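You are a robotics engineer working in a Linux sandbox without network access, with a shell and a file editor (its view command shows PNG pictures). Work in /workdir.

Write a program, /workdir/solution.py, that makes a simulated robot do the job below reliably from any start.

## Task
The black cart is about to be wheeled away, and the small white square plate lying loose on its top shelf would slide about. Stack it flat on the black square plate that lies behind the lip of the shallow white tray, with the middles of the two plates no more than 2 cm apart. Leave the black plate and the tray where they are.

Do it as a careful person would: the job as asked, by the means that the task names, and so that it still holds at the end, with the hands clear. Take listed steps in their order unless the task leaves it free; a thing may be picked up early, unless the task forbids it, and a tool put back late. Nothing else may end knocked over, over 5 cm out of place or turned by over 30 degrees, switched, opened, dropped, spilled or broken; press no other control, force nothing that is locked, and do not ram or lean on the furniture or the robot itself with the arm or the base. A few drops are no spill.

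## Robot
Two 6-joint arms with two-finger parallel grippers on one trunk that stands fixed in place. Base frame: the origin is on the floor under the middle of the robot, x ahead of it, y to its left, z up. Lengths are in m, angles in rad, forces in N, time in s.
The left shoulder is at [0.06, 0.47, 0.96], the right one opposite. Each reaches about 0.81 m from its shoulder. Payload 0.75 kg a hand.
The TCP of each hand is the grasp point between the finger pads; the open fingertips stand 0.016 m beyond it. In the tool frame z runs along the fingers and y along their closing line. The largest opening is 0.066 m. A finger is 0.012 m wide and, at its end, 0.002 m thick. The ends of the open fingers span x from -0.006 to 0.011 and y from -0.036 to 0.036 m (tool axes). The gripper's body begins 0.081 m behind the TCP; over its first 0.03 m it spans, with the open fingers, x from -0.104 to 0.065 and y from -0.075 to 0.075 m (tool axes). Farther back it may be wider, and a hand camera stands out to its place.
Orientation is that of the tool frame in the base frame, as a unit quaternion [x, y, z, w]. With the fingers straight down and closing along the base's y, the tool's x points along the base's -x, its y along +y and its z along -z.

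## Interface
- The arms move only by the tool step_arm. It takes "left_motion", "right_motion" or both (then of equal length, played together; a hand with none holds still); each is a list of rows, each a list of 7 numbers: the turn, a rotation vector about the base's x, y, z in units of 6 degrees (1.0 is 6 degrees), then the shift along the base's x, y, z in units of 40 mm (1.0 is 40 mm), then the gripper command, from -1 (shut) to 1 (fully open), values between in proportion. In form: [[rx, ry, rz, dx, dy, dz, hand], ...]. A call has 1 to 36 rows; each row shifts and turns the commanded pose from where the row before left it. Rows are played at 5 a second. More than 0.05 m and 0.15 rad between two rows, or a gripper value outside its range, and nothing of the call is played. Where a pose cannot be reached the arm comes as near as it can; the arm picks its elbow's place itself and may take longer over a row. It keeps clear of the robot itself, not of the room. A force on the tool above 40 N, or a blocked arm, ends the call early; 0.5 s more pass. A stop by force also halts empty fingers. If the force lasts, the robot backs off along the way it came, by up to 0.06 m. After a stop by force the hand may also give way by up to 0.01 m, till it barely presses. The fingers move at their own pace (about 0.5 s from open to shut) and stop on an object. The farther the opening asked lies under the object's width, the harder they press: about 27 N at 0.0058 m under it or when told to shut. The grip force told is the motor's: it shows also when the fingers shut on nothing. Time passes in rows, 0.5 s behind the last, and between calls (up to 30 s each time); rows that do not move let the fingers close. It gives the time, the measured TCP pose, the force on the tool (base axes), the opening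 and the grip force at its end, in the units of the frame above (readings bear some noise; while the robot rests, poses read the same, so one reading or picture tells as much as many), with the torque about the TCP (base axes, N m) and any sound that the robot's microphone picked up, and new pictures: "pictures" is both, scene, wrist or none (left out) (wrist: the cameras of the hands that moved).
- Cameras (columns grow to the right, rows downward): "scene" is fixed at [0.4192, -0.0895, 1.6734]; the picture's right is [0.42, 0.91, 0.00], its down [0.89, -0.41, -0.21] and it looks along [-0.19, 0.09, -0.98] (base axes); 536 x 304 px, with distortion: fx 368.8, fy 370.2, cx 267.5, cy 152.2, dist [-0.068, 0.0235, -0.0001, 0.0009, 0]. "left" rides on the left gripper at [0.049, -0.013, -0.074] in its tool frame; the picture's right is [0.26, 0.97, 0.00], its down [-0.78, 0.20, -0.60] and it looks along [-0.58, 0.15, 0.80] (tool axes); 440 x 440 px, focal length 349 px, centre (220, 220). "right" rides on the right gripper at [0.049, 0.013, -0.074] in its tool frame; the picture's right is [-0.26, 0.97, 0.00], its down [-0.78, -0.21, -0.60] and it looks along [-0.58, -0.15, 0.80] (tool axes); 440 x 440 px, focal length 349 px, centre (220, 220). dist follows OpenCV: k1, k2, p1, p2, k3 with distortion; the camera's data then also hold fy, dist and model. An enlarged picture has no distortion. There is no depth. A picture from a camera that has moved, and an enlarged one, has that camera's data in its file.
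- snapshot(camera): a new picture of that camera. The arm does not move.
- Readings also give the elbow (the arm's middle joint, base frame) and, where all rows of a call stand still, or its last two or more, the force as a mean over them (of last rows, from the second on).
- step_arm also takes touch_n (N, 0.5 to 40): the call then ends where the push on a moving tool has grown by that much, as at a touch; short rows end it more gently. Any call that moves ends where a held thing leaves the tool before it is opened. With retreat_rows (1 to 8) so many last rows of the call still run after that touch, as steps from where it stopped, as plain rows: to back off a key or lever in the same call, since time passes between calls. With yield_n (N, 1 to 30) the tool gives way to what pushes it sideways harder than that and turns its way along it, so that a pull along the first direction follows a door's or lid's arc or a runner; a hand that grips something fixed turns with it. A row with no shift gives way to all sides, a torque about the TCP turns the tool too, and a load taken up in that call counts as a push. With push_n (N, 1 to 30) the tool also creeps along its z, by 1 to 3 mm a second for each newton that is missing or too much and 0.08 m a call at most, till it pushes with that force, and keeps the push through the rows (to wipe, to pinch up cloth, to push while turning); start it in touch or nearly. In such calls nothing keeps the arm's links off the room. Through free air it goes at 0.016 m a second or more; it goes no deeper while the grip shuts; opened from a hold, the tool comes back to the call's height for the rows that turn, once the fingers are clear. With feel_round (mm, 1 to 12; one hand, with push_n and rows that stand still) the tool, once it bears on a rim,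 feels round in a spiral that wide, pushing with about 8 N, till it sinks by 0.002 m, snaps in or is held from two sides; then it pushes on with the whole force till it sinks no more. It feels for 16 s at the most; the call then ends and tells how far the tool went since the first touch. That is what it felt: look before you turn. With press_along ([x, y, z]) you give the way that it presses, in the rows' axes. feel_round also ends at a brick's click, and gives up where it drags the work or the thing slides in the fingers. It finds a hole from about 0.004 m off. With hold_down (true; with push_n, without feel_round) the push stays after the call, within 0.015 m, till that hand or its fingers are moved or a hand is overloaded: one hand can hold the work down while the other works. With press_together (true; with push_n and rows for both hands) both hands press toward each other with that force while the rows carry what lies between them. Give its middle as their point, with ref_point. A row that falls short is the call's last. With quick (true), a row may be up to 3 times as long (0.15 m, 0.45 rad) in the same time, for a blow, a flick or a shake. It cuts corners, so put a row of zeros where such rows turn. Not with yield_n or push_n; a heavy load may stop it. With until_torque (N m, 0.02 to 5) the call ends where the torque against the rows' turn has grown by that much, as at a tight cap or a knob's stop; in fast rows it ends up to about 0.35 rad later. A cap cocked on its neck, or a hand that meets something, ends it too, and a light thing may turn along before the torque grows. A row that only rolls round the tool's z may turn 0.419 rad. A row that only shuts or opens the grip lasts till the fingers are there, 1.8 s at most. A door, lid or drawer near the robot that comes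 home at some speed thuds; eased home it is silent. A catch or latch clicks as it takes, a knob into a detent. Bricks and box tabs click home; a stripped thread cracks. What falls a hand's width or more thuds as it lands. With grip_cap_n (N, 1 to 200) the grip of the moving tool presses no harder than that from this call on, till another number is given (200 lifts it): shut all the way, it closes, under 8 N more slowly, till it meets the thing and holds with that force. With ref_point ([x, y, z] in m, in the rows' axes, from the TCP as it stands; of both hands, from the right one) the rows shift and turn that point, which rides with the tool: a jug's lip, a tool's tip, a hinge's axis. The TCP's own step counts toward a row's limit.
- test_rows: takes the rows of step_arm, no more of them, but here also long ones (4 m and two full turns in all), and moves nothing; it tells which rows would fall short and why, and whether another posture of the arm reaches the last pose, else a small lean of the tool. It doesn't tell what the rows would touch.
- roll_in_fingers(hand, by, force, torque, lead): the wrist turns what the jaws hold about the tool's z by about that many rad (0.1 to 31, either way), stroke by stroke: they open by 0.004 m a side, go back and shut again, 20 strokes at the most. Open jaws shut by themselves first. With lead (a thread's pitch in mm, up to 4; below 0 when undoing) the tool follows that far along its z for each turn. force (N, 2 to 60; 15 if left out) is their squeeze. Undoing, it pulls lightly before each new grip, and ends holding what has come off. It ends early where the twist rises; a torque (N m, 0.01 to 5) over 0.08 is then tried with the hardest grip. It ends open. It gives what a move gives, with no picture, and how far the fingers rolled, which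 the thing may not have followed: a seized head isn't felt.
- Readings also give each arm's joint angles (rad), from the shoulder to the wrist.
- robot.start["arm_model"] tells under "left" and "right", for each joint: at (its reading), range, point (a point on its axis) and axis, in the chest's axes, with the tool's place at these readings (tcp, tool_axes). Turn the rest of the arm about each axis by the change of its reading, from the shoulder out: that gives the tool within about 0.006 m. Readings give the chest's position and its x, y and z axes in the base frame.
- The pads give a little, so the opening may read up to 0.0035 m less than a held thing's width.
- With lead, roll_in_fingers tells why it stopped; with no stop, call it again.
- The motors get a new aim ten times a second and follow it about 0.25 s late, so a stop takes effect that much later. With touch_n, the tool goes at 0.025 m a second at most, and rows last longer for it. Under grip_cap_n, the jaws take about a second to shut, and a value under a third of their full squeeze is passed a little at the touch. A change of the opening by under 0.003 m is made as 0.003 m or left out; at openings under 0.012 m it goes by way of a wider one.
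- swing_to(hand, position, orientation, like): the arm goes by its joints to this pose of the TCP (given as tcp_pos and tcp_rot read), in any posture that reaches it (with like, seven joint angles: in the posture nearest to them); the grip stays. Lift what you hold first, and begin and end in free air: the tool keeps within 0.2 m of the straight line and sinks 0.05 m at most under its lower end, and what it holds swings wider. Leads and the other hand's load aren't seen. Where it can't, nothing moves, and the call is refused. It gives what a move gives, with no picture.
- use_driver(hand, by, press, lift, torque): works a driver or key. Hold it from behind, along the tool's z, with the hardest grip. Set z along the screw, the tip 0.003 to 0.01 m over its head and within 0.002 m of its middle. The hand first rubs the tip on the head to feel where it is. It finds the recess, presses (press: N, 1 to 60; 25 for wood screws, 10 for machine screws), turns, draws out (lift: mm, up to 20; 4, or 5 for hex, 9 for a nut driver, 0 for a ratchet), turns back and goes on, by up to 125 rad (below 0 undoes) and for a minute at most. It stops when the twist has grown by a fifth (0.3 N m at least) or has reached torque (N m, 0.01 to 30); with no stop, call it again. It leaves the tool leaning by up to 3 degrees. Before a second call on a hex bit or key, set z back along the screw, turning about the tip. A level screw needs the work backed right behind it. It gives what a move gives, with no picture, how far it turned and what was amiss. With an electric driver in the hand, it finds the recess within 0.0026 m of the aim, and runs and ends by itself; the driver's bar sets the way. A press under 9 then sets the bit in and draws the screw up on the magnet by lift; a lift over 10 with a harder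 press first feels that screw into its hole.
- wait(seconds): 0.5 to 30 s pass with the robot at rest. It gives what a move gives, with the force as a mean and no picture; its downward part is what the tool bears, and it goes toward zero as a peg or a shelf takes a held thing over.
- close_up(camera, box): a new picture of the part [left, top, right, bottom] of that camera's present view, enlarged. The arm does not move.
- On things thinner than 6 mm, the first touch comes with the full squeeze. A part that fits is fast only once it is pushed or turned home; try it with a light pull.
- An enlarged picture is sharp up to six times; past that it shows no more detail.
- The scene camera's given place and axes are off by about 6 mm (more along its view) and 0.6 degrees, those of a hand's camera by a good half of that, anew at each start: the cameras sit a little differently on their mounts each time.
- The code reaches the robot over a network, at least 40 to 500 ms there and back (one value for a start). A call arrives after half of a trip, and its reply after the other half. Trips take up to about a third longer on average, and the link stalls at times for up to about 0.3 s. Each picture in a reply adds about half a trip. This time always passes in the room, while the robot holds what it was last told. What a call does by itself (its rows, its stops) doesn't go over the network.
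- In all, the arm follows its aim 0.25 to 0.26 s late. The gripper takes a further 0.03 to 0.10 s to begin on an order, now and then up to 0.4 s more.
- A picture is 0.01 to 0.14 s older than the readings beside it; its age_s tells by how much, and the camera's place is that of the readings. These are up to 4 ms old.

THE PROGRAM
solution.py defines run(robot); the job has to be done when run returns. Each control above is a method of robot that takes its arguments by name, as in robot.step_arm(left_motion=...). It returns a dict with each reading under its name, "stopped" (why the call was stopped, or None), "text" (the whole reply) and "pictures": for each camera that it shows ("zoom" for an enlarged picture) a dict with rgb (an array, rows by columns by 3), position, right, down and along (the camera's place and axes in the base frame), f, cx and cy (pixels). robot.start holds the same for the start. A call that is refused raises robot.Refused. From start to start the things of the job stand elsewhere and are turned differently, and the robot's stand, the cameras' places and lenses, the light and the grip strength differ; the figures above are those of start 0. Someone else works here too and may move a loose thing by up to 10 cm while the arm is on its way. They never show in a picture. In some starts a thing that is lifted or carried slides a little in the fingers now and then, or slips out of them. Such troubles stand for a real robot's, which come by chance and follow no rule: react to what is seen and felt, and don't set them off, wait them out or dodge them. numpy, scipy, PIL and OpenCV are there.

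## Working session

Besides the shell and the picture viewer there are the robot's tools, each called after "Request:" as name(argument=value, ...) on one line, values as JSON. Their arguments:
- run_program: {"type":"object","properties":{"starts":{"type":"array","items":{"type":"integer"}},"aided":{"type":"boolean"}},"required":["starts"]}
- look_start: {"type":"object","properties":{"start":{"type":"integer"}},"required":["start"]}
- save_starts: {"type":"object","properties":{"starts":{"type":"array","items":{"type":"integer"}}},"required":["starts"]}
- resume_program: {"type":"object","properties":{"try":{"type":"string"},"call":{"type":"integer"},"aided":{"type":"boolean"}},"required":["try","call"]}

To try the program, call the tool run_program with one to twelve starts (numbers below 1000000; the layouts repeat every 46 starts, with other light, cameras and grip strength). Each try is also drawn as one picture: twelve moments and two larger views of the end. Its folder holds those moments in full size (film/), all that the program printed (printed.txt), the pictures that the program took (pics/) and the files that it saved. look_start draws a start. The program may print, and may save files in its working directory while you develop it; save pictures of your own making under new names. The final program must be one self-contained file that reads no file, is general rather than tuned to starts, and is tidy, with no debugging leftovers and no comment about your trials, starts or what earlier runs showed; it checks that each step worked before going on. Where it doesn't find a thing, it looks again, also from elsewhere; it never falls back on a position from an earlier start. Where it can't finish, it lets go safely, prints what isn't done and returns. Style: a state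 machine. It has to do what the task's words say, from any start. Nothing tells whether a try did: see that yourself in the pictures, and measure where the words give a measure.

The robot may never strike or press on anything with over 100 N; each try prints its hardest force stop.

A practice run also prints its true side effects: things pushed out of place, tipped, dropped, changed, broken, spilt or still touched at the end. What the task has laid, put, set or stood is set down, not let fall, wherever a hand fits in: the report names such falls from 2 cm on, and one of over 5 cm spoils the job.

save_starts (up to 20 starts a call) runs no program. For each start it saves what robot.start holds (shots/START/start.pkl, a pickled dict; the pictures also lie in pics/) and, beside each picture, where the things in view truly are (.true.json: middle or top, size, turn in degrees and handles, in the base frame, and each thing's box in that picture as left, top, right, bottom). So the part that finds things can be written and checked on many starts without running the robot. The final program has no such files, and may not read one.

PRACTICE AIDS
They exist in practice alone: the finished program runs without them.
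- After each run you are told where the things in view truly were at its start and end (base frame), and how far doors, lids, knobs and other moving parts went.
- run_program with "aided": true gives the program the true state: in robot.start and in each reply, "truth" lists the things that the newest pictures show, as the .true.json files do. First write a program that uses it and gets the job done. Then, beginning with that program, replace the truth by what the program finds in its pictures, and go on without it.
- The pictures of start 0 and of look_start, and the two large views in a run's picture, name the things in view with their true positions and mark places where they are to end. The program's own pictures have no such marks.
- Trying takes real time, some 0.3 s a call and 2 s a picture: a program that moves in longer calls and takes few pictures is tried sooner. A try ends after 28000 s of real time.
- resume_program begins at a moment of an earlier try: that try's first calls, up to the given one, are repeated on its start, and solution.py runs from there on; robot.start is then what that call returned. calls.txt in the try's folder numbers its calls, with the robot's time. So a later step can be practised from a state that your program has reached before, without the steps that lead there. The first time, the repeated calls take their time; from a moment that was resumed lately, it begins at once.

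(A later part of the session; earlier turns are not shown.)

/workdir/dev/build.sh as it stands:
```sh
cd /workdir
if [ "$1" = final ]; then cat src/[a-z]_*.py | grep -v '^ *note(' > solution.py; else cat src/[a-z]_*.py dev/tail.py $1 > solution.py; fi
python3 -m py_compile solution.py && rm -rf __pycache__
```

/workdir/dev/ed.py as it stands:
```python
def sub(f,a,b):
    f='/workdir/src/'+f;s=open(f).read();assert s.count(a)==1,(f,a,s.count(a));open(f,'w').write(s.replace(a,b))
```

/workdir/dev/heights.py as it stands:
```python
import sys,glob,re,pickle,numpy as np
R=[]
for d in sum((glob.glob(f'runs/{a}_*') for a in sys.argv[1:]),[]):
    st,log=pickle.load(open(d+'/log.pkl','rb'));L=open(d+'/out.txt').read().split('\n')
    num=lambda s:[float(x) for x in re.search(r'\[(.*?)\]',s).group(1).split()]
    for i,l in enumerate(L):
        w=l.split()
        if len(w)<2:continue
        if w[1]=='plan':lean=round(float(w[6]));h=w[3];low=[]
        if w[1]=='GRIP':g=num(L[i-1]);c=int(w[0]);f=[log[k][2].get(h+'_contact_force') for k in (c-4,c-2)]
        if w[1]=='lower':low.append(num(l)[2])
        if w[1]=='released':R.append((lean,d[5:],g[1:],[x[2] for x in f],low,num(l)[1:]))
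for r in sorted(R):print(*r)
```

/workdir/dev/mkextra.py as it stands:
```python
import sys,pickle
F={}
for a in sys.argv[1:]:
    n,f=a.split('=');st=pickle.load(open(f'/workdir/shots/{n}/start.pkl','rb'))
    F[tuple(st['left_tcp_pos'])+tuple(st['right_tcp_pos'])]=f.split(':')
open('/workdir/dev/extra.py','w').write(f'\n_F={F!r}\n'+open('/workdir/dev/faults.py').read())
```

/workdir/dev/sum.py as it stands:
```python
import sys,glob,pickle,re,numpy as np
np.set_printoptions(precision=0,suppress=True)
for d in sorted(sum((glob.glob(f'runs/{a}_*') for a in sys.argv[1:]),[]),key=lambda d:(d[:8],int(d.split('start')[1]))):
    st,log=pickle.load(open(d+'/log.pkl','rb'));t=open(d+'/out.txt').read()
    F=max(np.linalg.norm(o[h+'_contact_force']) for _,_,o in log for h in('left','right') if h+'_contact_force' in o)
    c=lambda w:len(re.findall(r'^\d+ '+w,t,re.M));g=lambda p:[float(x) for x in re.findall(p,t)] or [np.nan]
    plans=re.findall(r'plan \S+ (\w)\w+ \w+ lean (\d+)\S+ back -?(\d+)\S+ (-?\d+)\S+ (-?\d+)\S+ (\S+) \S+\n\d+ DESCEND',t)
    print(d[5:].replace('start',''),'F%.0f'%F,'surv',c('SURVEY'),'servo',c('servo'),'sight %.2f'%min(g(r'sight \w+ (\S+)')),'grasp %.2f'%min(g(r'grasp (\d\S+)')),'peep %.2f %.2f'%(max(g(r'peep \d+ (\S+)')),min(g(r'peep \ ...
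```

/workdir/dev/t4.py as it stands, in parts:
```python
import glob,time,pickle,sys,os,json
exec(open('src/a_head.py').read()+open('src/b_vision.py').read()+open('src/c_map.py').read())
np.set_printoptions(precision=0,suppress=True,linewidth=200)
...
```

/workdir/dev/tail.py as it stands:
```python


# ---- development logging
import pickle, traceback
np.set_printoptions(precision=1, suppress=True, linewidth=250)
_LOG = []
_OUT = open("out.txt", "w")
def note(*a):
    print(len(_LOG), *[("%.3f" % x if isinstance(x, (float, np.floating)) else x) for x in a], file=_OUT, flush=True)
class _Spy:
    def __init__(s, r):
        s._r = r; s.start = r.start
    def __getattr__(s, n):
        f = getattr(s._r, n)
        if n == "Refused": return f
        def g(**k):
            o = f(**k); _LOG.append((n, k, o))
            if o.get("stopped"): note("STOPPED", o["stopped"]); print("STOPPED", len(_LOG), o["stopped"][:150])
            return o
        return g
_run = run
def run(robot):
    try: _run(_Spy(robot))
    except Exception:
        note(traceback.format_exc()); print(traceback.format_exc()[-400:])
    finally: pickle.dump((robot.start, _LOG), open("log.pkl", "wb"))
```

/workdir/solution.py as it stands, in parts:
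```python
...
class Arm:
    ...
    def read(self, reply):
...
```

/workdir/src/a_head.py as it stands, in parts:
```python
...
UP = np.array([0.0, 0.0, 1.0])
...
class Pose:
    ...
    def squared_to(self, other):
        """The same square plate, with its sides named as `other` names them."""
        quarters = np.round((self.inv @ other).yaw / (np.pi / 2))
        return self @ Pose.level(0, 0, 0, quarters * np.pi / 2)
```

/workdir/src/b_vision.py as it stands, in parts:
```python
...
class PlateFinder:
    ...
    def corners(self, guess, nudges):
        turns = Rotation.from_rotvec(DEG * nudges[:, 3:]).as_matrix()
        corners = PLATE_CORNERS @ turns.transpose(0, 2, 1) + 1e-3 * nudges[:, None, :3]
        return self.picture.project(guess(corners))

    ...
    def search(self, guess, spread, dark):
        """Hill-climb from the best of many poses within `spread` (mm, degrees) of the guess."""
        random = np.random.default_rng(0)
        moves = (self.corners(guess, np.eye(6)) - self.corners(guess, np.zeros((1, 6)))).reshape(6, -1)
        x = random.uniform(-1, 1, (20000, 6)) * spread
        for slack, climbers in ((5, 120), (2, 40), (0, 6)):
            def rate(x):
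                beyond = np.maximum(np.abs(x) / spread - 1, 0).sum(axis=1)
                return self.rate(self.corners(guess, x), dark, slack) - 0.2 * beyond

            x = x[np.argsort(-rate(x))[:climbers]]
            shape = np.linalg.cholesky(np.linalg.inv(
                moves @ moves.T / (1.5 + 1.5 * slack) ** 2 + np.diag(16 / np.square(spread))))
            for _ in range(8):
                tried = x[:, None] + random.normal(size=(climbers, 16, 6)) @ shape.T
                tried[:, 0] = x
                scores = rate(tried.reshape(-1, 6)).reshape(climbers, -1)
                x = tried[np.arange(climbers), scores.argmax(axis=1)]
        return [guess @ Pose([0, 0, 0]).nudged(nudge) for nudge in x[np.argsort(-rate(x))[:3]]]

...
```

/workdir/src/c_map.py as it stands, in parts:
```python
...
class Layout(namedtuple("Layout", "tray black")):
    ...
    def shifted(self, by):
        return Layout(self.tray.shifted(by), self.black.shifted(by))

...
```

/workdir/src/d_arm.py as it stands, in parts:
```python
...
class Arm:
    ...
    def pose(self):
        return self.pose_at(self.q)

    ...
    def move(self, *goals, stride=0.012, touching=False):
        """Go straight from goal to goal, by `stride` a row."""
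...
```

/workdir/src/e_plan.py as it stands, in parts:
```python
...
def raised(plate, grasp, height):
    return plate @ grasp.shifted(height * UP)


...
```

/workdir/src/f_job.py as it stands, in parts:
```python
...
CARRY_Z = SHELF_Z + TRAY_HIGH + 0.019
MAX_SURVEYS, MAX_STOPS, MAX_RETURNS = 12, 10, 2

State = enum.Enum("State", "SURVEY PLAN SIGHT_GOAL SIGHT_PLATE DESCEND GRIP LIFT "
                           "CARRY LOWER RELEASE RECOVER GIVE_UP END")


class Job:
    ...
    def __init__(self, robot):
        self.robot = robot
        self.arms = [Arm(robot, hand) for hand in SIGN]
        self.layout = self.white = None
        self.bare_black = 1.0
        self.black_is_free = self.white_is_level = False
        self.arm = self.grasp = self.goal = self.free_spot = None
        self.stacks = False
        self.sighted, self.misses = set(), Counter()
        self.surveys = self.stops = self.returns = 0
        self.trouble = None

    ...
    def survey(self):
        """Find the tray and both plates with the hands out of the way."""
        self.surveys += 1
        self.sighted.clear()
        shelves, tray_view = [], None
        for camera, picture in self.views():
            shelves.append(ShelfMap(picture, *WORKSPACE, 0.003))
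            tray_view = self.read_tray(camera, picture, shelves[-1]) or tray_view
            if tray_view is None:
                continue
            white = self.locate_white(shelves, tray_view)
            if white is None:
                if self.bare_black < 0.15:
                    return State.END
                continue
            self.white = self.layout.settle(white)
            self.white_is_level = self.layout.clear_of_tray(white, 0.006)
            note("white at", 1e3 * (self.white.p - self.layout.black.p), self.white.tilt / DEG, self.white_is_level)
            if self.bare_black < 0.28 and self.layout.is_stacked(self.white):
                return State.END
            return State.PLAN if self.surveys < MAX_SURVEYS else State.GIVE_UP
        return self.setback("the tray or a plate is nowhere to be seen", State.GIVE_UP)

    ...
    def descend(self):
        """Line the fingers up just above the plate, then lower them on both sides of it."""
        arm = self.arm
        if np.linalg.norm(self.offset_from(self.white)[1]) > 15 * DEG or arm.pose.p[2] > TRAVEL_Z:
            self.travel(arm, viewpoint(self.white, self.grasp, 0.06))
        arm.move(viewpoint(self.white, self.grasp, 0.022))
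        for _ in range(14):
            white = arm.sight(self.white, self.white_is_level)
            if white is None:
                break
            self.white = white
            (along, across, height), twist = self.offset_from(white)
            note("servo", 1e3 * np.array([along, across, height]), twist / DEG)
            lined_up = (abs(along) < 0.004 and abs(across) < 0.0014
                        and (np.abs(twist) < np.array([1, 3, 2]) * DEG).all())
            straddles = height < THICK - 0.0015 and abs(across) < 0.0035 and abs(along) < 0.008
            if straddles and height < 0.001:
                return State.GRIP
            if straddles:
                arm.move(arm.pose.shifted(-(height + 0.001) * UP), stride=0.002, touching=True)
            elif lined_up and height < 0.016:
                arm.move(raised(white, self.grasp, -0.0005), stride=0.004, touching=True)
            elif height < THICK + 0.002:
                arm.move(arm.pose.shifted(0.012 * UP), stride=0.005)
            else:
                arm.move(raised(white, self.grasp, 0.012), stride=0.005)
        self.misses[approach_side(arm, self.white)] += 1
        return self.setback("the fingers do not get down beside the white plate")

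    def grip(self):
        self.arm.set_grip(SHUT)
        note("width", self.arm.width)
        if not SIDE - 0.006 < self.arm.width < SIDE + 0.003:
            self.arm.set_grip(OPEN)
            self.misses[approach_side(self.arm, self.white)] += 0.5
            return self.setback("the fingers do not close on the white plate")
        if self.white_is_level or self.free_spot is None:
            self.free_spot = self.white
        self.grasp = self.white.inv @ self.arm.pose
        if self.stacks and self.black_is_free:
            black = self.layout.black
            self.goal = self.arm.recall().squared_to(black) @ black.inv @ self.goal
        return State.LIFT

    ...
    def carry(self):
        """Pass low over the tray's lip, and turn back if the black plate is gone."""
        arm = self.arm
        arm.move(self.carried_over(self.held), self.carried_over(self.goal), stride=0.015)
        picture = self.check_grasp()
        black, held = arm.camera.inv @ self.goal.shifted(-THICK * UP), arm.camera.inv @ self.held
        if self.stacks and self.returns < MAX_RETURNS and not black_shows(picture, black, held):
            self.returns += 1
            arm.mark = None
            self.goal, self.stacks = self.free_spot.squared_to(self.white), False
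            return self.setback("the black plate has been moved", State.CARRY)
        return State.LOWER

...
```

Request:
run_program(starts=[22,23,21,6,4,20,27,26], aided=true)

```text
start 22: the program ran to its end; ended at 96 s after 58 calls; force stops 0; side effects: specimen b was pushed out of place; picture: runs/018_start22/film.png
truly, at the start (base frame, m): plastic specimen middle [0.4, 0.234, 0.853], turned 0.0 degrees; plastic specimen middle [0.458, 0.084, 0.857], turned 2.0 degrees; specimen tray middle [0.42, 0.084, 0.856], turned 0.0 degrees; led driver middle [0.415, -0.1, 0.869], turned -8.0 degrees; power supply middle [0.41, -0.256, 0.871], turned -2.0 degrees; smoke sensor middle [0.617, -0.102, 0.872], turned 3.0 degrees; relay box middle [0.603, -0.266, 0.875], turned 0.0 degrees
truly, at the end (base frame, m): plastic specimen middle [0.402, 0.23, 0.859], turned 0.0 degrees; plastic specimen middle [0.402, 0.215, 0.853], turned 0.0 degrees; specimen tray middle [0.42, 0.081, 0.856], turned 0.0 degrees; power supply middle [0.41, -0.26, 0.871], turned -2.0 degrees

start 23: the program ran to its end; ended at 88 s after 59 calls; force stops 0; side effects: none; picture: runs/018_start23/film.png
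truly, at the start (base frame, m): plastic specimen middle [0.297, 0.02, 0.853], turned 0.0 degrees; plastic specimen middle [0.355, -0.13, 0.857], turned 2.0 degrees; specimen tray middle [0.317, -0.13, 0.856], turned 0.0 degrees; led driver middle [0.312, -0.314, 0.869], turned -8.0 degrees; smoke sensor middle [0.514, -0.316, 0.872], turned 3.0 degrees; power supply middle [0.307, -0.47, 0.871], turned -2.0 degrees; relay box middle [0.5, -0.48, 0.875], turned 0.0 degrees
truly, at the end (base frame, m): plastic specimen middle [0.355, -0.127, 0.863], turned 4.0 degrees; plastic specimen middle [0.357, -0.127, 0.857], turned 3.0 degrees; specimen tray middle [0.317, -0.128, 0.856], turned 0.0 degrees; power supply middle [0.307, -0.468, 0.871], turned -2.0 degrees; relay box middle [0.5, -0.478, 0.875], turned 0.0 degrees; led driver middle [0.312, -0.311, 0.869], turned -8.0 degrees; smoke sensor middle [0.514, -0.314, 0.872], turned 3.0 degrees

start 21: the program ran to its end; ended at 148 s after 84 calls; force stops 0; side effects: none; picture: runs/018_start21/film.png
truly, at the start (base frame, m): plastic specimen middle [0.533, 0.07, 0.853], turned 0.0 degrees; plastic specimen middle [0.591, -0.08, 0.857], turned 2.0 degrees; specimen tray middle [0.553, -0.08, 0.856], turned 0.0 degrees; led driver middle [0.548, -0.264, 0.869], turned -8.0 degrees; power supply middle [0.543, -0.42, 0.871], turned -2.0 degrees
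truly, at the end (base frame, m): plastic specimen middle [0.594, -0.077, 0.863], turned -80.0 degrees; plastic specimen middle [0.591, -0.078, 0.857], turned 2.0 degrees; specimen tray middle [0.554, -0.081, 0.856], turned 0.0 degrees; power supply middle [0.543, -0.419, 0.871], turned -2.0 degrees; led driver middle [0.548, -0.263, 0.869], turned -8.0 degrees

start 6: the program ran to its end; ended at 87 s after 56 calls; force stops 0; side effects: none; picture: runs/018_start6/film.png
truly, at the start (base frame, m): plastic specimen middle [0.339, 0.07, 0.853], turned 0.0 degrees; plastic specimen middle [0.397, -0.08, 0.857], turned 2.0 degrees; specimen tray middle [0.359, -0.08, 0.856], turned 0.0 degrees; led driver middle [0.354, -0.264, 0.869], turned -8.0 degrees; smoke sensor middle [0.556, -0.266, 0.872], turned 3.0 degrees; power supply middle [0.349, -0.42, 0.871], turned -2.0 degrees; relay box middle [0.542, -0.43, 0.875], turned 0.0 degrees
truly, at the end (base frame, m): plastic specimen middle [0.396, -0.08, 0.863], turned 3.0 degrees; plastic specimen middle [0.397, -0.079, 0.857], turned 2.0 degrees; specimen tray middle [0.359, -0.079, 0.856], turned 0.0 degrees; power supply middle [0.349, -0.419, 0.871], turned -2.0 degrees; relay box middle [0.542, -0.43, 0.875], turned 0.0 degrees; led driver middle [0.354, -0.263, 0.869], turned -8.0 degrees; smoke sensor middle [0.556, -0.265, 0.872], turned 3.0 degrees

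start 4: the program ran to its end; ended at 121 s after 64 calls; force stops 0; side effects: none; picture: runs/018_start4/film.png
truly, at the start (base frame, m): plastic specimen middle [0.511, 0.02, 0.853], turned 0.0 degrees; plastic specimen middle [0.569, -0.13, 0.857], turned 2.0 degrees; specimen tray middle [0.531, -0.13, 0.856], turned 0.0 degrees; led driver middle [0.526, -0.314, 0.869], turned -8.0 degrees; power supply middle [0.521, -0.47, 0.871], turned -2.0 degrees
truly, at the end (base frame, m): plastic specimen middle [0.573, -0.128, 0.863], turned 1.0 degrees; plastic specimen middle [0.569, -0.128, 0.857], turned 2.0 degrees; specimen tray middle [0.531, -0.128, 0.856], turned 0.0 degrees; power supply middle [0.521, -0.468, 0.871], turned -2.0 degrees; led driver middle [0.526, -0.311, 0.869], turned -8.0 degrees

start 20: the program ran to its end; ended at 104 s after 58 calls; force stops 0; side effects: none; picture: runs/018_start20/film.png
truly, at the start (base frame, m): plastic specimen middle [0.4, -0.104, 0.853], turned 0.0 degrees; plastic specimen middle [0.458, -0.254, 0.857], turned 2.0 degrees; specimen tray middle [0.42, -0.254, 0.856], turned 0.0 degrees; led driver middle [0.415, -0.438, 0.869], turned -8.0 degrees; power supply middle [0.41, -0.594, 0.871], turned -2.0 degrees; smoke sensor middle [0.617, -0.44, 0.872], turned 3.0 degrees; relay box middle [0.603, -0.604, 0.875], turned 0.0 degrees
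truly, at the end (base frame, m): plastic specimen middle [0.457, -0.251, 0.863], turned -1.0 degrees; plastic specimen middle [0.459, -0.253, 0.857], turned 2.0 degrees; specimen tray middle [0.42, -0.254, 0.856], turned 0.0 degrees; power supply middle [0.41, -0.594, 0.871], turned -2.0 degrees; led driver middle [0.415, -0.437, 0.869], turned -8.0 degrees; relay box middle [0.603, -0.604, 0.875], turned 0.0 degrees; smoke sensor middle [0.617, -0.439, 0.872], turned 3.0 degrees
solution.py:369: RuntimeWarning: Mean of empty slice.
  note("peep", inside.size, inside.mean() / around.mean(), around.size, around.mean())
  ret = ret.dtype.type(ret / rcount)

start 27: the program ran to its end; ended at 98 s after 64 calls; force stops 0; side effects: none; picture: runs/018_start27/film.png
truly, at the start (base frame, m): plastic specimen middle [0.35, -0.013, 0.853], turned 0.0 degrees; plastic specimen middle [0.408, -0.163, 0.857], turned 2.0 degrees; specimen tray middle [0.37, -0.163, 0.856], turned 0.0 degrees; led driver middle [0.365, -0.347, 0.869], turned -8.0 degrees; power supply middle [0.36, -0.503, 0.871], turned -2.0 degrees; smoke sensor middle [0.567, -0.349, 0.872], turned 3.0 degrees; relay box middle [0.553, -0.513, 0.875], turned 0.0 degrees
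truly, at the end (base frame, m): plastic specimen middle [0.406, -0.161, 0.863], turned 2.0 degrees; plastic specimen middle [0.406, -0.162, 0.857], turned 2.0 degrees; specimen tray middle [0.37, -0.162, 0.856], turned 0.0 degrees; power supply middle [0.36, -0.502, 0.871], turned -2.0 degrees; led driver middle [0.365, -0.346, 0.869], turned -8.0 degrees; relay box middle [0.553, -0.513, 0.875], turned 0.0 degrees; smoke sensor middle [0.567, -0.348, 0.872], turned 3.0 degrees

start 26: the program ran to its end; ended at 84 s after 56 calls; force stops 0; side effects: none; picture: runs/018_start26/film.png
truly, at the start (base frame, m): plastic specimen middle [0.439, 0.02, 0.853], turned 0.0 degrees; plastic specimen middle [0.497, -0.13, 0.857], turned 2.0 degrees; specimen tray middle [0.459, -0.13, 0.856], turned 0.0 degrees; led driver middle [0.454, -0.314, 0.869], turned -8.0 degrees; power supply middle [0.449, -0.47, 0.871], turned -2.0 degrees; smoke sensor middle [0.656, -0.316, 0.872], turned 3.0 degrees
truly, at the end (base frame, m): plastic specimen middle [0.5, -0.126, 0.863], turned 2.0 degrees; plastic specimen middle [0.497, -0.129, 0.857], turned 2.0 degrees; specimen tray middle [0.459, -0.129, 0.856], turned 0.0 degrees; power supply middle [0.449, -0.469, 0.871], turned -2.0 degrees; led driver middle [0.454, -0.312, 0.869], turned -8.0 degrees; relay box middle [0.642, -0.479, 0.875], turned 0.0 degrees
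```

```bash
cd /workdir && python3 dev/sum.py 018; python3 dev/heights.py 018
```

```text
018_4 F30 surv 3 servo 9 sight 0.88 grasp 0.80 peep 0.48 56.56 bare 0.14 [ 0.4 -0.3  6. ] ['r 40 15 90 82 0.567', 'r 32 8 -8 2 0.543'] []
018_6 F28 surv 3 servo 7 sight 0.90 grasp 0.84 peep 0.27 149.98 bare 0.03 [ 0.5 -0.9  6. ] ['r 26 0 88 92 0.534', 'r 0 0 91 92 0.533'] ['24 stop left the tool']
018_20 F23 surv 3 servo 8 sight 0.93 grasp 0.85 peep nan 127.28 bare 0.05 [0.4 0.7 6. ] ['r 0 0 2 2 0.516', 'r 0 0 4 2 0.487'] ['26 stop left the tool']
018_21 F27 surv 4 servo 12 sight 0.91 grasp 0.83 peep 0.24 129.06 bare 0.14 [0.  1.3 6. ] ['l 32 0 -3 -45 0.534', 'r 40 8 46 11 0.549', 'r 40 8 19 11 0.533'] ['54 stop left the tool']
018_22 F24 surv 3 servo 6 sight 0.94 grasp 0.85 peep 0.87 85.09 bare 0.00 [ 0.4 15.9  7. ] ['l 20 0 -0 2 0.376', 'l 20 0 -87 -88 0.518'] ['47 SETBACK the black plate has been moved']
018_23 F21 surv 3 servo 7 sight 0.93 grasp 0.84 peep 0.54 122.42 bare 0.03 [1.4 0.9 6. ] ['r 10 0 86 92 0.525', 'r 0 0 89 92 0.459'] []
018_26 F23 surv 3 servo 6 sight 0.93 grasp 0.86 peep 0.13 111.64 bare 0.09 [1.1 0.9 6. ] ['r 32 0 90 92 0.537', 'r 20 0 1 2 0.511'] ['24 stop left the tool']
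018_27 F26 surv 3 servo 6 sight 0.95 grasp 0.88 peep 1.54 39.90 bare 0.04 [-0.1  0.9  6. ] ['r 10 0 89 92 0.528', 'r 10 0 90 92 0.529'] ['23 SETBACK the black plate has been moved']
0 018_start20 [-1.2, -1.1] [-0.1, 8.2] [0.2, 0.3] [-0.7, 0.3]
0 018_start23 [0.5, 0.0] [-1.8, 6.3] [0.4, 0.0] [-0.8, 0.1]
0 018_start6 [0.6, -0.6] [6.8, 6.2] [1.9, 1.9] [-0.6, 1.9]
10 018_start23 [2.0, -0.4] [0.4, 8.1] [0.9, 0.8] [-1.5, 0.9]
10 018_start27 [1.0, -0.3] [-0.3, 6.4] [0.9, 0.4] [-0.6, 0.4]
10 018_start27 [1.5, -0.4] [-0.3, 6.0] [0.0, 0.1] [-0.3, 0.0]
20 018_start22 [-2.7, -3.0] [1.3, 4.9] [6.7] [2.2, 6.8]
20 018_start22 [0.9, -0.2] [1.8, 8.2] [2.7, 2.5] [-0.5, 2.3]
20 018_start26 [0.8, 0.8] [1.2, 5.8] [2.3, 1.0, -0.6, -0.5] [0.9, 1.2]
32 018_start21 [0.3, -0.0] [-4.7, 5.4] [3.8, 3.7] [1.2, 3.9]
32 018_start4 [-0.5, 0.9] [5.3, 5.4] [2.7, -1.0, -0.8] [-1.7, -0.7]
40 018_start21 [0.7, -0.0] [0.0, 6.1] [1.6, 1.6] [0.1, 2.4]
40 018_start4 [-2.8, 0.5] [4.0, 9.0] [2.2, 2.1] [0.4, 2.8]
```

```bash
cd /workdir && grep -h "on tray" runs/01[12378]_*/out.txt | cut -d' ' -f4 | sort | head -8 | xargs; grep servo runs/018_start22/out.txt; PYTHONPATH=dev python3 -B - <<'EOF'
from ed import sub
sub('f_job.py','''                if self.bare_black < 0.15:
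                    return State.END
''','')
sub('f_job.py','''        if self.white_is_level or self.free_spot is None:
            self.free_spot = self.white
''','')
sub('f_job.py','self.goal = self.free_spot = None','self.goal = None')
sub('f_job.py','self.free_spot.squared_to(self.white), False','self.white, False')
sub('f_job.py','''        """Line the fingers up just above the plate, then lower them on both sides of it."""
        arm = self.arm
''','''        """Line the fingers up just above the plate, then lower them on both sides of it.

        Over the black plate they stop short, so as not to pinch that one too.
        """
        arm = self.arm
        lowest, aim, highest = (-np.inf, -0.0005, 0.001) if self.black_is_free else (0, 0.001, 0.002)
''')
sub('f_job.py','''            if straddles and height < 0.001:
                return State.GRIP
            if straddles:
                arm.move(arm.pose.shifted(-(height + 0.001) * UP), stride=0.002, touching=True)
            elif lined_up and height < 0.016:
                arm.move(raised(white, self.grasp, -0.0005), stride=0.004, touching=True)
''','''            if straddles and lowest < height < highest:
                return State.GRIP
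            if straddles:
                arm.move(arm.pose.shifted((aim - height) * UP), stride=0.002, touching=aim < 0)
            elif lined_up and height < 0.016:
                arm.move(raised(white, self.grasp, aim), stride=0.004, touching=aim < 0)
''')
sub('f_job.py','''        lowest, aim, highest = (-np.inf, -0.0005, 0.001) if self.black_is_free else (0, 0.001, 0.002)
''','''        lowest, aim, highest = FULL_DEPTH if self.black_is_free else SHORT_DEPTH
''')
sub('f_job.py','''MAX_SURVEYS, MAX_STOPS, MAX_RETURNS = 12, 10, 2
''','''MAX_SURVEYS, MAX_STOPS, MAX_RETURNS = 12, 10, 2

# The fingertips' height over their planned grasp as they shut: lowest, aim and highest.
FULL_DEPTH, SHORT_DEPTH = (-np.inf, -0.0005, 0.001), (-0.0002, 0.001, 0.002)
''')
sub('b_vision.py','''        moves = (self.corners(guess, np.eye(6)) - self.corners(guess, np.zeros((1, 6)))).reshape(6, -1)
''','''        unmoved = self.corners(guess, np.zeros((1, 6)))
        moves = (self.corners(guess, np.eye(6)) - unmoved).reshape(6, -1)
''')
EOF
grep -c . runs/017_start192/out.txt; grep servo runs/017_start192/out.txt runs/017_start54/out.txt | cut -d: -f2
```

```text
0.511 0.924 0.925 0.933 0.937 0.948 0.957 0.961
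14 servo [-11.6   0.1  23.2] [-0.2 -0.3  0.1]
16 servo [ 0.1  0.1 11. ] [ 0.   0.2 -0. ]
18 servo [-1.4  0.9 -0.2] [-0.   0.1 -0.2]
38 servo [-14.8   0.6  22.2] [-0.2  0.4 -0. ]
40 servo [-1.6 -1.  12. ] [0.1 0.1 0.3]
42 servo [-1.2 -2.7 -3. ] [-0.4  0.3  0.3]
79
9 servo [-22.6  -2.   20.2] [-0.3  0.2  0.2]
11 servo [ 0.2 -1.5  9.9] [-0.2  0.5  0.1]
13 servo [-0.6  2.3  7.7] [0.5 0.5 0.2]
15 servo [ 0.1  1.7 23.2] [0.3 0.2 0.1]
17 servo [-0.   0.   9.7] [ 0.5  0.4 -0.1]
19 servo [-0.4  1.   0.1] [ 0.1 -0.4 -0.3]
43 servo [-21.6  -1.4  22.8] [ 0.1  0.  -0. ]
45 servo [ 0.4 -0.  12.6] [0.2 0.  0.3]
47 servo [0.2 0.8 1.3] [-0.5 -0.2  0.2]
49 servo [1.2 1.5 1.1] [-0.7 -0.4  0.2]
51 servo [1.  1.7 0.6] [-0.9 -0.4 -0.2]
17 servo [-22.4  -0.8  20.5] [-0.4  0.3  0.3]
19 servo [ 0.4 -1.8 11.3] [-0.2  0.2  0. ]
21 servo [0.2 1.  9.6] [ 0.4  0.4 -0. ]
23 servo [ 0.1  2.  -0. ] [ 0.  -0.4  0.2]
48 servo [-19.4  -1.   25.6] [ 0.1 -0.4  0. ]
50 servo [-0.3 -1.6 14.7] [-0.2 -0.4 -0. ]
52 servo [-0.3  1.9 13.1] [ 0. -0. -0.]
54 servo [-0.1  0.4 11.3] [0.  0.1 0.1]
56 servo [1.2 0.2 0.3] [ 0.2 -0.3  0.1]
```

```bash
cd /workdir && PYTHONPATH=dev python3 -B - <<'EOF'
from ed import sub
sub('f_job.py','''        for _ in range(14):
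            white = arm.sight''','''        for leeway in np.linspace(-0.0002, 0.0014, 16):
            white = arm.sight''')
sub('f_job.py','lowest < height < highest:','lowest < height < highest + leeway:')
EOF
python3 dev/mkextra.py 22=goal:0.0:0.016 30=goal:0.0:-0.015 0=goal:0.0:0.015 1=goal:-0.016:0.0 4=goal:-0.017:0.0 7=goal:0.0:0.015 12=goal:0.0:-0.015 33=goal:-0.016:0.0 && sh dev/build.sh dev/extra.py
```

```text
(no output)
```

Request:
run_program(starts=[22,30,0,1,4,7,12,33], aided=true)

```text
start 22: the program ran to its end; ended at 87 s after 55 calls; force stops 0; side effects: none; picture: runs/019_start22/film.png
truly, at the start (base frame, m): plastic specimen middle [0.4, 0.234, 0.853], turned 0.0 degrees; plastic specimen middle [0.458, 0.084, 0.857], turned 2.0 degrees; specimen tray middle [0.42, 0.084, 0.856], turned 0.0 degrees; led driver middle [0.415, -0.1, 0.869], turned -8.0 degrees; power supply middle [0.41, -0.256, 0.871], turned -2.0 degrees; smoke sensor middle [0.617, -0.102, 0.872], turned 3.0 degrees; relay box middle [0.603, -0.266, 0.875], turned 0.0 degrees
truly, at the end (base frame, m): plastic specimen middle [0.459, 0.083, 0.863], turned 2.0 degrees; plastic specimen middle [0.458, 0.083, 0.857], turned 2.0 degrees; specimen tray middle [0.42, 0.083, 0.856], turned 0.0 degrees; power supply middle [0.41, -0.257, 0.871], turned -2.0 degrees
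STOPPED 22 stopped in row 13 (left hand): the held thing left the tool; the commanded pose is now the measured one

start 30: the program ran to its end; ended at 98 s after 60 calls; force stops 0; side effects: none; picture: runs/019_start30/film.png
truly, at the start (base frame, m): plastic specimen middle [0.4, 0.22, 0.853], turned 0.0 degrees; plastic specimen middle [0.458, 0.07, 0.857], turned 2.0 degrees; specimen tray middle [0.42, 0.07, 0.856], turned 0.0 degrees; led driver middle [0.415, -0.114, 0.869], turned -8.0 degrees; power supply middle [0.41, -0.27, 0.871], turned -2.0 degrees; smoke sensor middle [0.617, -0.116, 0.872], turned 3.0 degrees; relay box middle [0.603, -0.28, 0.875], turned 0.0 degrees
truly, at the end (base frame, m): plastic specimen middle [0.46, 0.069, 0.863], turned 3.0 degrees; plastic specimen middle [0.458, 0.067, 0.857], turned 2.0 degrees; specimen tray middle [0.42, 0.068, 0.856], turned 0.0 degrees; power supply middle [0.41, -0.272, 0.871], turned -2.0 degrees; relay box middle [0.603, -0.283, 0.875], turned 0.0 degrees

start 0: the program ran to its end; ended at 97 s after 60 calls; force stops 0; side effects: none; picture: runs/019_start0/film.png
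truly, at the start (base frame, m): plastic specimen middle [0.383, 0.02, 0.853], turned 0.0 degrees; plastic specimen middle [0.441, -0.13, 0.857], turned 2.0 degrees; specimen tray middle [0.403, -0.13, 0.856], turned 0.0 degrees; led driver middle [0.398, -0.314, 0.869], turned -8.0 degrees; smoke sensor middle [0.6, -0.316, 0.872], turned 3.0 degrees; power supply middle [0.393, -0.47, 0.871], turned -2.0 degrees; relay box middle [0.586, -0.48, 0.875], turned 0.0 degrees
truly, at the end (base frame, m): plastic specimen middle [0.439, -0.128, 0.863], turned 0.0 degrees; plastic specimen middle [0.441, -0.129, 0.857], turned 2.0 degrees; specimen tray middle [0.403, -0.13, 0.856], turned 0.0 degrees; power supply middle [0.393, -0.47, 0.871], turned -2.0 degrees; led driver middle [0.398, -0.313, 0.869], turned -8.0 degrees; relay box middle [0.586, -0.48, 0.875], turned 0.0 degrees

start 1: the program ran to its end; ended at 105 s after 69 calls; force stops 0; side effects: none; picture: runs/019_start1/film.png
truly, at the start (base frame, m): plastic specimen middle [0.4, -0.166, 0.853], turned 0.0 degrees; plastic specimen middle [0.458, -0.316, 0.857], turned 2.0 degrees; specimen tray middle [0.42, -0.316, 0.856], turned 0.0 degrees; led driver middle [0.415, -0.5, 0.869], turned -8.0 degrees; power supply middle [0.41, -0.656, 0.871], turned -2.0 degrees; smoke sensor middle [0.617, -0.502, 0.872], turned 3.0 degrees; relay box middle [0.603, -0.666, 0.875], turned 0.0 degrees
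truly, at the end (base frame, m): plastic specimen middle [0.462, -0.314, 0.863], turned 1.0 degrees; plastic specimen middle [0.459, -0.315, 0.857], turned 2.0 degrees; specimen tray middle [0.42, -0.316, 0.856], turned 0.0 degrees; led driver middle [0.415, -0.5, 0.869], turned -8.0 degrees; power supply middle [0.41, -0.656, 0.871], turned -2.0 degrees; smoke sensor middle [0.617, -0.502, 0.872], turned 3.0 degrees; relay box middle [0.603, -0.666, 0.875], turned 0.0 degrees
solution.py:370: RuntimeWarning: Mean of empty slice.
  note("peep", inside.size, inside.mean() / around.mean(), around.size, around.mean())
  ret = ret.dtype.type(ret / rcount)

start 4: the program ran to its end; ended at 115 s after 61 calls; force stops 0; side effects: none; picture: runs/019_start4/film.png
truly, at the start (base frame, m): plastic specimen middle [0.511, 0.02, 0.853], turned 0.0 degrees; plastic specimen middle [0.569, -0.13, 0.857], turned 2.0 degrees; specimen tray middle [0.531, -0.13, 0.856], turned 0.0 degrees; led driver middle [0.526, -0.314, 0.869], turned -8.0 degrees; power supply middle [0.521, -0.47, 0.871], turned -2.0 degrees
truly, at the end (base frame, m): plastic specimen middle [0.571, -0.128, 0.863], turned 2.0 degrees; plastic specimen middle [0.57, -0.128, 0.857], turned 2.0 degrees; specimen tray middle [0.531, -0.129, 0.856], turned 0.0 degrees; power supply middle [0.521, -0.469, 0.871], turned -2.0 degrees; led driver middle [0.526, -0.312, 0.869], turned -8.0 degrees

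start 7: the program ran to its end; ended at 102 s after 65 calls; force stops 0; side effects: none; picture: runs/019_start7/film.png
truly, at the start (base frame, m): plastic specimen middle [0.4, 0.104, 0.853], turned 0.0 degrees; plastic specimen middle [0.458, -0.046, 0.857], turned 2.0 degrees; specimen tray middle [0.42, -0.046, 0.856], turned 0.0 degrees; led driver middle [0.415, -0.23, 0.869], turned -8.0 degrees; power supply middle [0.41, -0.386, 0.871], turned -2.0 degrees; smoke sensor middle [0.617, -0.232, 0.872], turned 3.0 degrees; relay box middle [0.603, -0.396, 0.875], turned 0.0 degrees
truly, at the end (base frame, m): plastic specimen middle [0.459, -0.049, 0.863], turned 12.0 degrees; plastic specimen middle [0.46, -0.049, 0.857], turned 2.0 degrees; specimen tray middle [0.42, -0.049, 0.856], turned 0.0 degrees; power supply middle [0.41, -0.389, 0.871], turned -2.0 degrees; relay box middle [0.603, -0.399, 0.875], turned 0.0 degrees; led driver middle [0.415, -0.232, 0.869], turned -8.0 degrees

start 12: the program ran to its end; ended at 98 s after 65 calls; force stops 0; side effects: none; picture: runs/019_start12/film.png
truly, at the start (base frame, m): plastic specimen middle [0.3, 0.039, 0.853], turned 0.0 degrees; plastic specimen middle [0.358, -0.111, 0.857], turned 2.0 degrees; specimen tray middle [0.32, -0.111, 0.856], turned 0.0 degrees; led driver middle [0.315, -0.295, 0.869], turned -8.0 degrees; smoke sensor middle [0.517, -0.297, 0.872], turned 3.0 degrees; power supply middle [0.31, -0.451, 0.871], turned -2.0 degrees; relay box middle [0.503, -0.461, 0.875], turned 0.0 degrees
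truly, at the end (base frame, m): plastic specimen middle [0.358, -0.108, 0.863], turned 2.0 degrees; plastic specimen middle [0.358, -0.107, 0.857], turned 2.0 degrees; specimen tray middle [0.32, -0.108, 0.856], turned 0.0 degrees; power supply middle [0.31, -0.448, 0.871], turned -2.0 degrees; relay box middle [0.503, -0.458, 0.875], turned 0.0 degrees; led driver middle [0.315, -0.291, 0.869], turned -8.0 degrees; smoke sensor middle [0.517, -0.293, 0.872], turned 3.0 degrees

start 33: the program ran to its end; ended at 146 s after 96 calls; force stops 0; side effects: none; picture: runs/019_start33/film.png
truly, at the start (base frame, m): plastic specimen middle [0.569, 0.07, 0.853], turned 0.0 degrees; plastic specimen middle [0.627, -0.08, 0.857], turned 2.0 degrees; specimen tray middle [0.589, -0.08, 0.856], turned 0.0 degrees; led driver middle [0.584, -0.264, 0.869], turned -8.0 degrees; power supply middle [0.579, -0.42, 0.871], turned -2.0 degrees
truly, at the end (base frame, m): plastic specimen middle [0.63, -0.082, 0.863], turned -70.0 degrees; plastic specimen middle [0.627, -0.082, 0.857], turned 2.0 degrees; specimen tray middle [0.589, -0.082, 0.856], turned 0.0 degrees; power supply middle [0.579, -0.422, 0.871], turned -2.0 degrees
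```

```bash
cd /workdir && python3 dev/sum.py 019; for d in runs/019_*; do echo $d $(grep servo $d/out.txt | sed 's/\].*//; s/.* //' | xargs); done
```

```text
019_0 F25 surv 3 servo 7 sight 0.95 grasp 0.86 peep 0.33 90.24 bare 0.04 [-2.5  1.4  6. ] ['r 20 0 91 92 0.540', 'r 10 0 2 2 0.527'] []
019_1 F20 surv 3 servo 8 sight 0.88 grasp 0.83 peep 0.94 135.25 bare 0.08 [3.2 0.4 6. ] ['r 0 0 3 2 0.477', 'r 0 0 3 1 0.478'] ['27 SETBACK the black plate has been moved']
019_4 F30 surv 3 servo 7 sight 0.93 grasp 0.83 peep 0.54 90.81 bare 0.09 [-1.7 -0.2  6. ] ['r 40 15 90 82 0.567', 'r 32 0 -7 2 0.529'] []
019_7 F25 surv 3 servo 6 sight 0.92 grasp 0.81 peep 0.68 88.26 bare 0.06 [ 0.7 -0.   6. ] ['l 36 8 -89 -78 0.418', 'l 36 8 -89 -78 0.420'] ['23 SETBACK the black plate has been moved']
019_12 F21 surv 3 servo 6 sight 0.87 grasp 0.83 peep 1.01 95.52 bare 0.08 [ 1.4 -0.9  6. ] ['r 20 0 89 91 0.510', 'r 20 0 90 91 0.512'] ['23 SETBACK the black plate has been moved']
019_22 F23 surv 3 servo 7 sight 0.94 grasp 0.86 peep 0.18 107.58 bare 0.03 [ 1.  -0.6  6. ] ['l 20 0 -0 2 0.376', 'l 20 0 -88 -88 0.515'] ['22 stop stopped in row 13 (left hand): the held thing left the tool; the comm']
019_30 F24 surv 3 servo 7 sight 0.92 grasp 0.88 peep 0.38 70.94 bare 0.05 [ 0.9 -0.5  6. ] ['l 20 0 -0 2 0.379', 'l 20 0 -88 -88 0.532'] []
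019_33 F32 surv 4 servo 15 sight 0.88 grasp 0.80 peep 0.52 80.31 bare 0.18 [1.1 0.1 6. ] ['l 36 15 -2 -45 0.550', 'r 40 15 45 20 0.579', 'r 45 8 20 20 0.537'] []
runs/019_start0 20.9 10.8 0.3 24.9 14.9 11.3 1.3
runs/019_start1 21.2 13.2 10.7 11.8 -0.2 21.8 11.8 -0.2
runs/019_start12 20.9 11.1 -0.2 20.9 10.8 -0.4
runs/019_start22 23.7 11.5 -0.1 21.2 11.1 2.2 0.6
runs/019_start30 13.2 0.2 24.5 13.5 -1.1 0.9
runs/019_start33 17.5 10.5 9.8 12.3 14.2 9.9 0.1 21.4 11.4 0.4 24.1 3.9
runs/019_start4 21.8 12.1 0.2 24.5 7.1 4.3 0.3
runs/019_start7 22.5 12.9 0.2 25.1 12.9 0.1
```

```bash
cd /workdir && sh dev/build.sh final && grep -n "note(\|pickle\|FAULT\|truth\|open(" solution.py; awk 'length>100' solution.py | wc -l; wc -l solution.py; python3 -B -c "import ast;ast.parse(open('solution.py').read());print('ok')"
```

```text
0
1159 solution.py
ok
```

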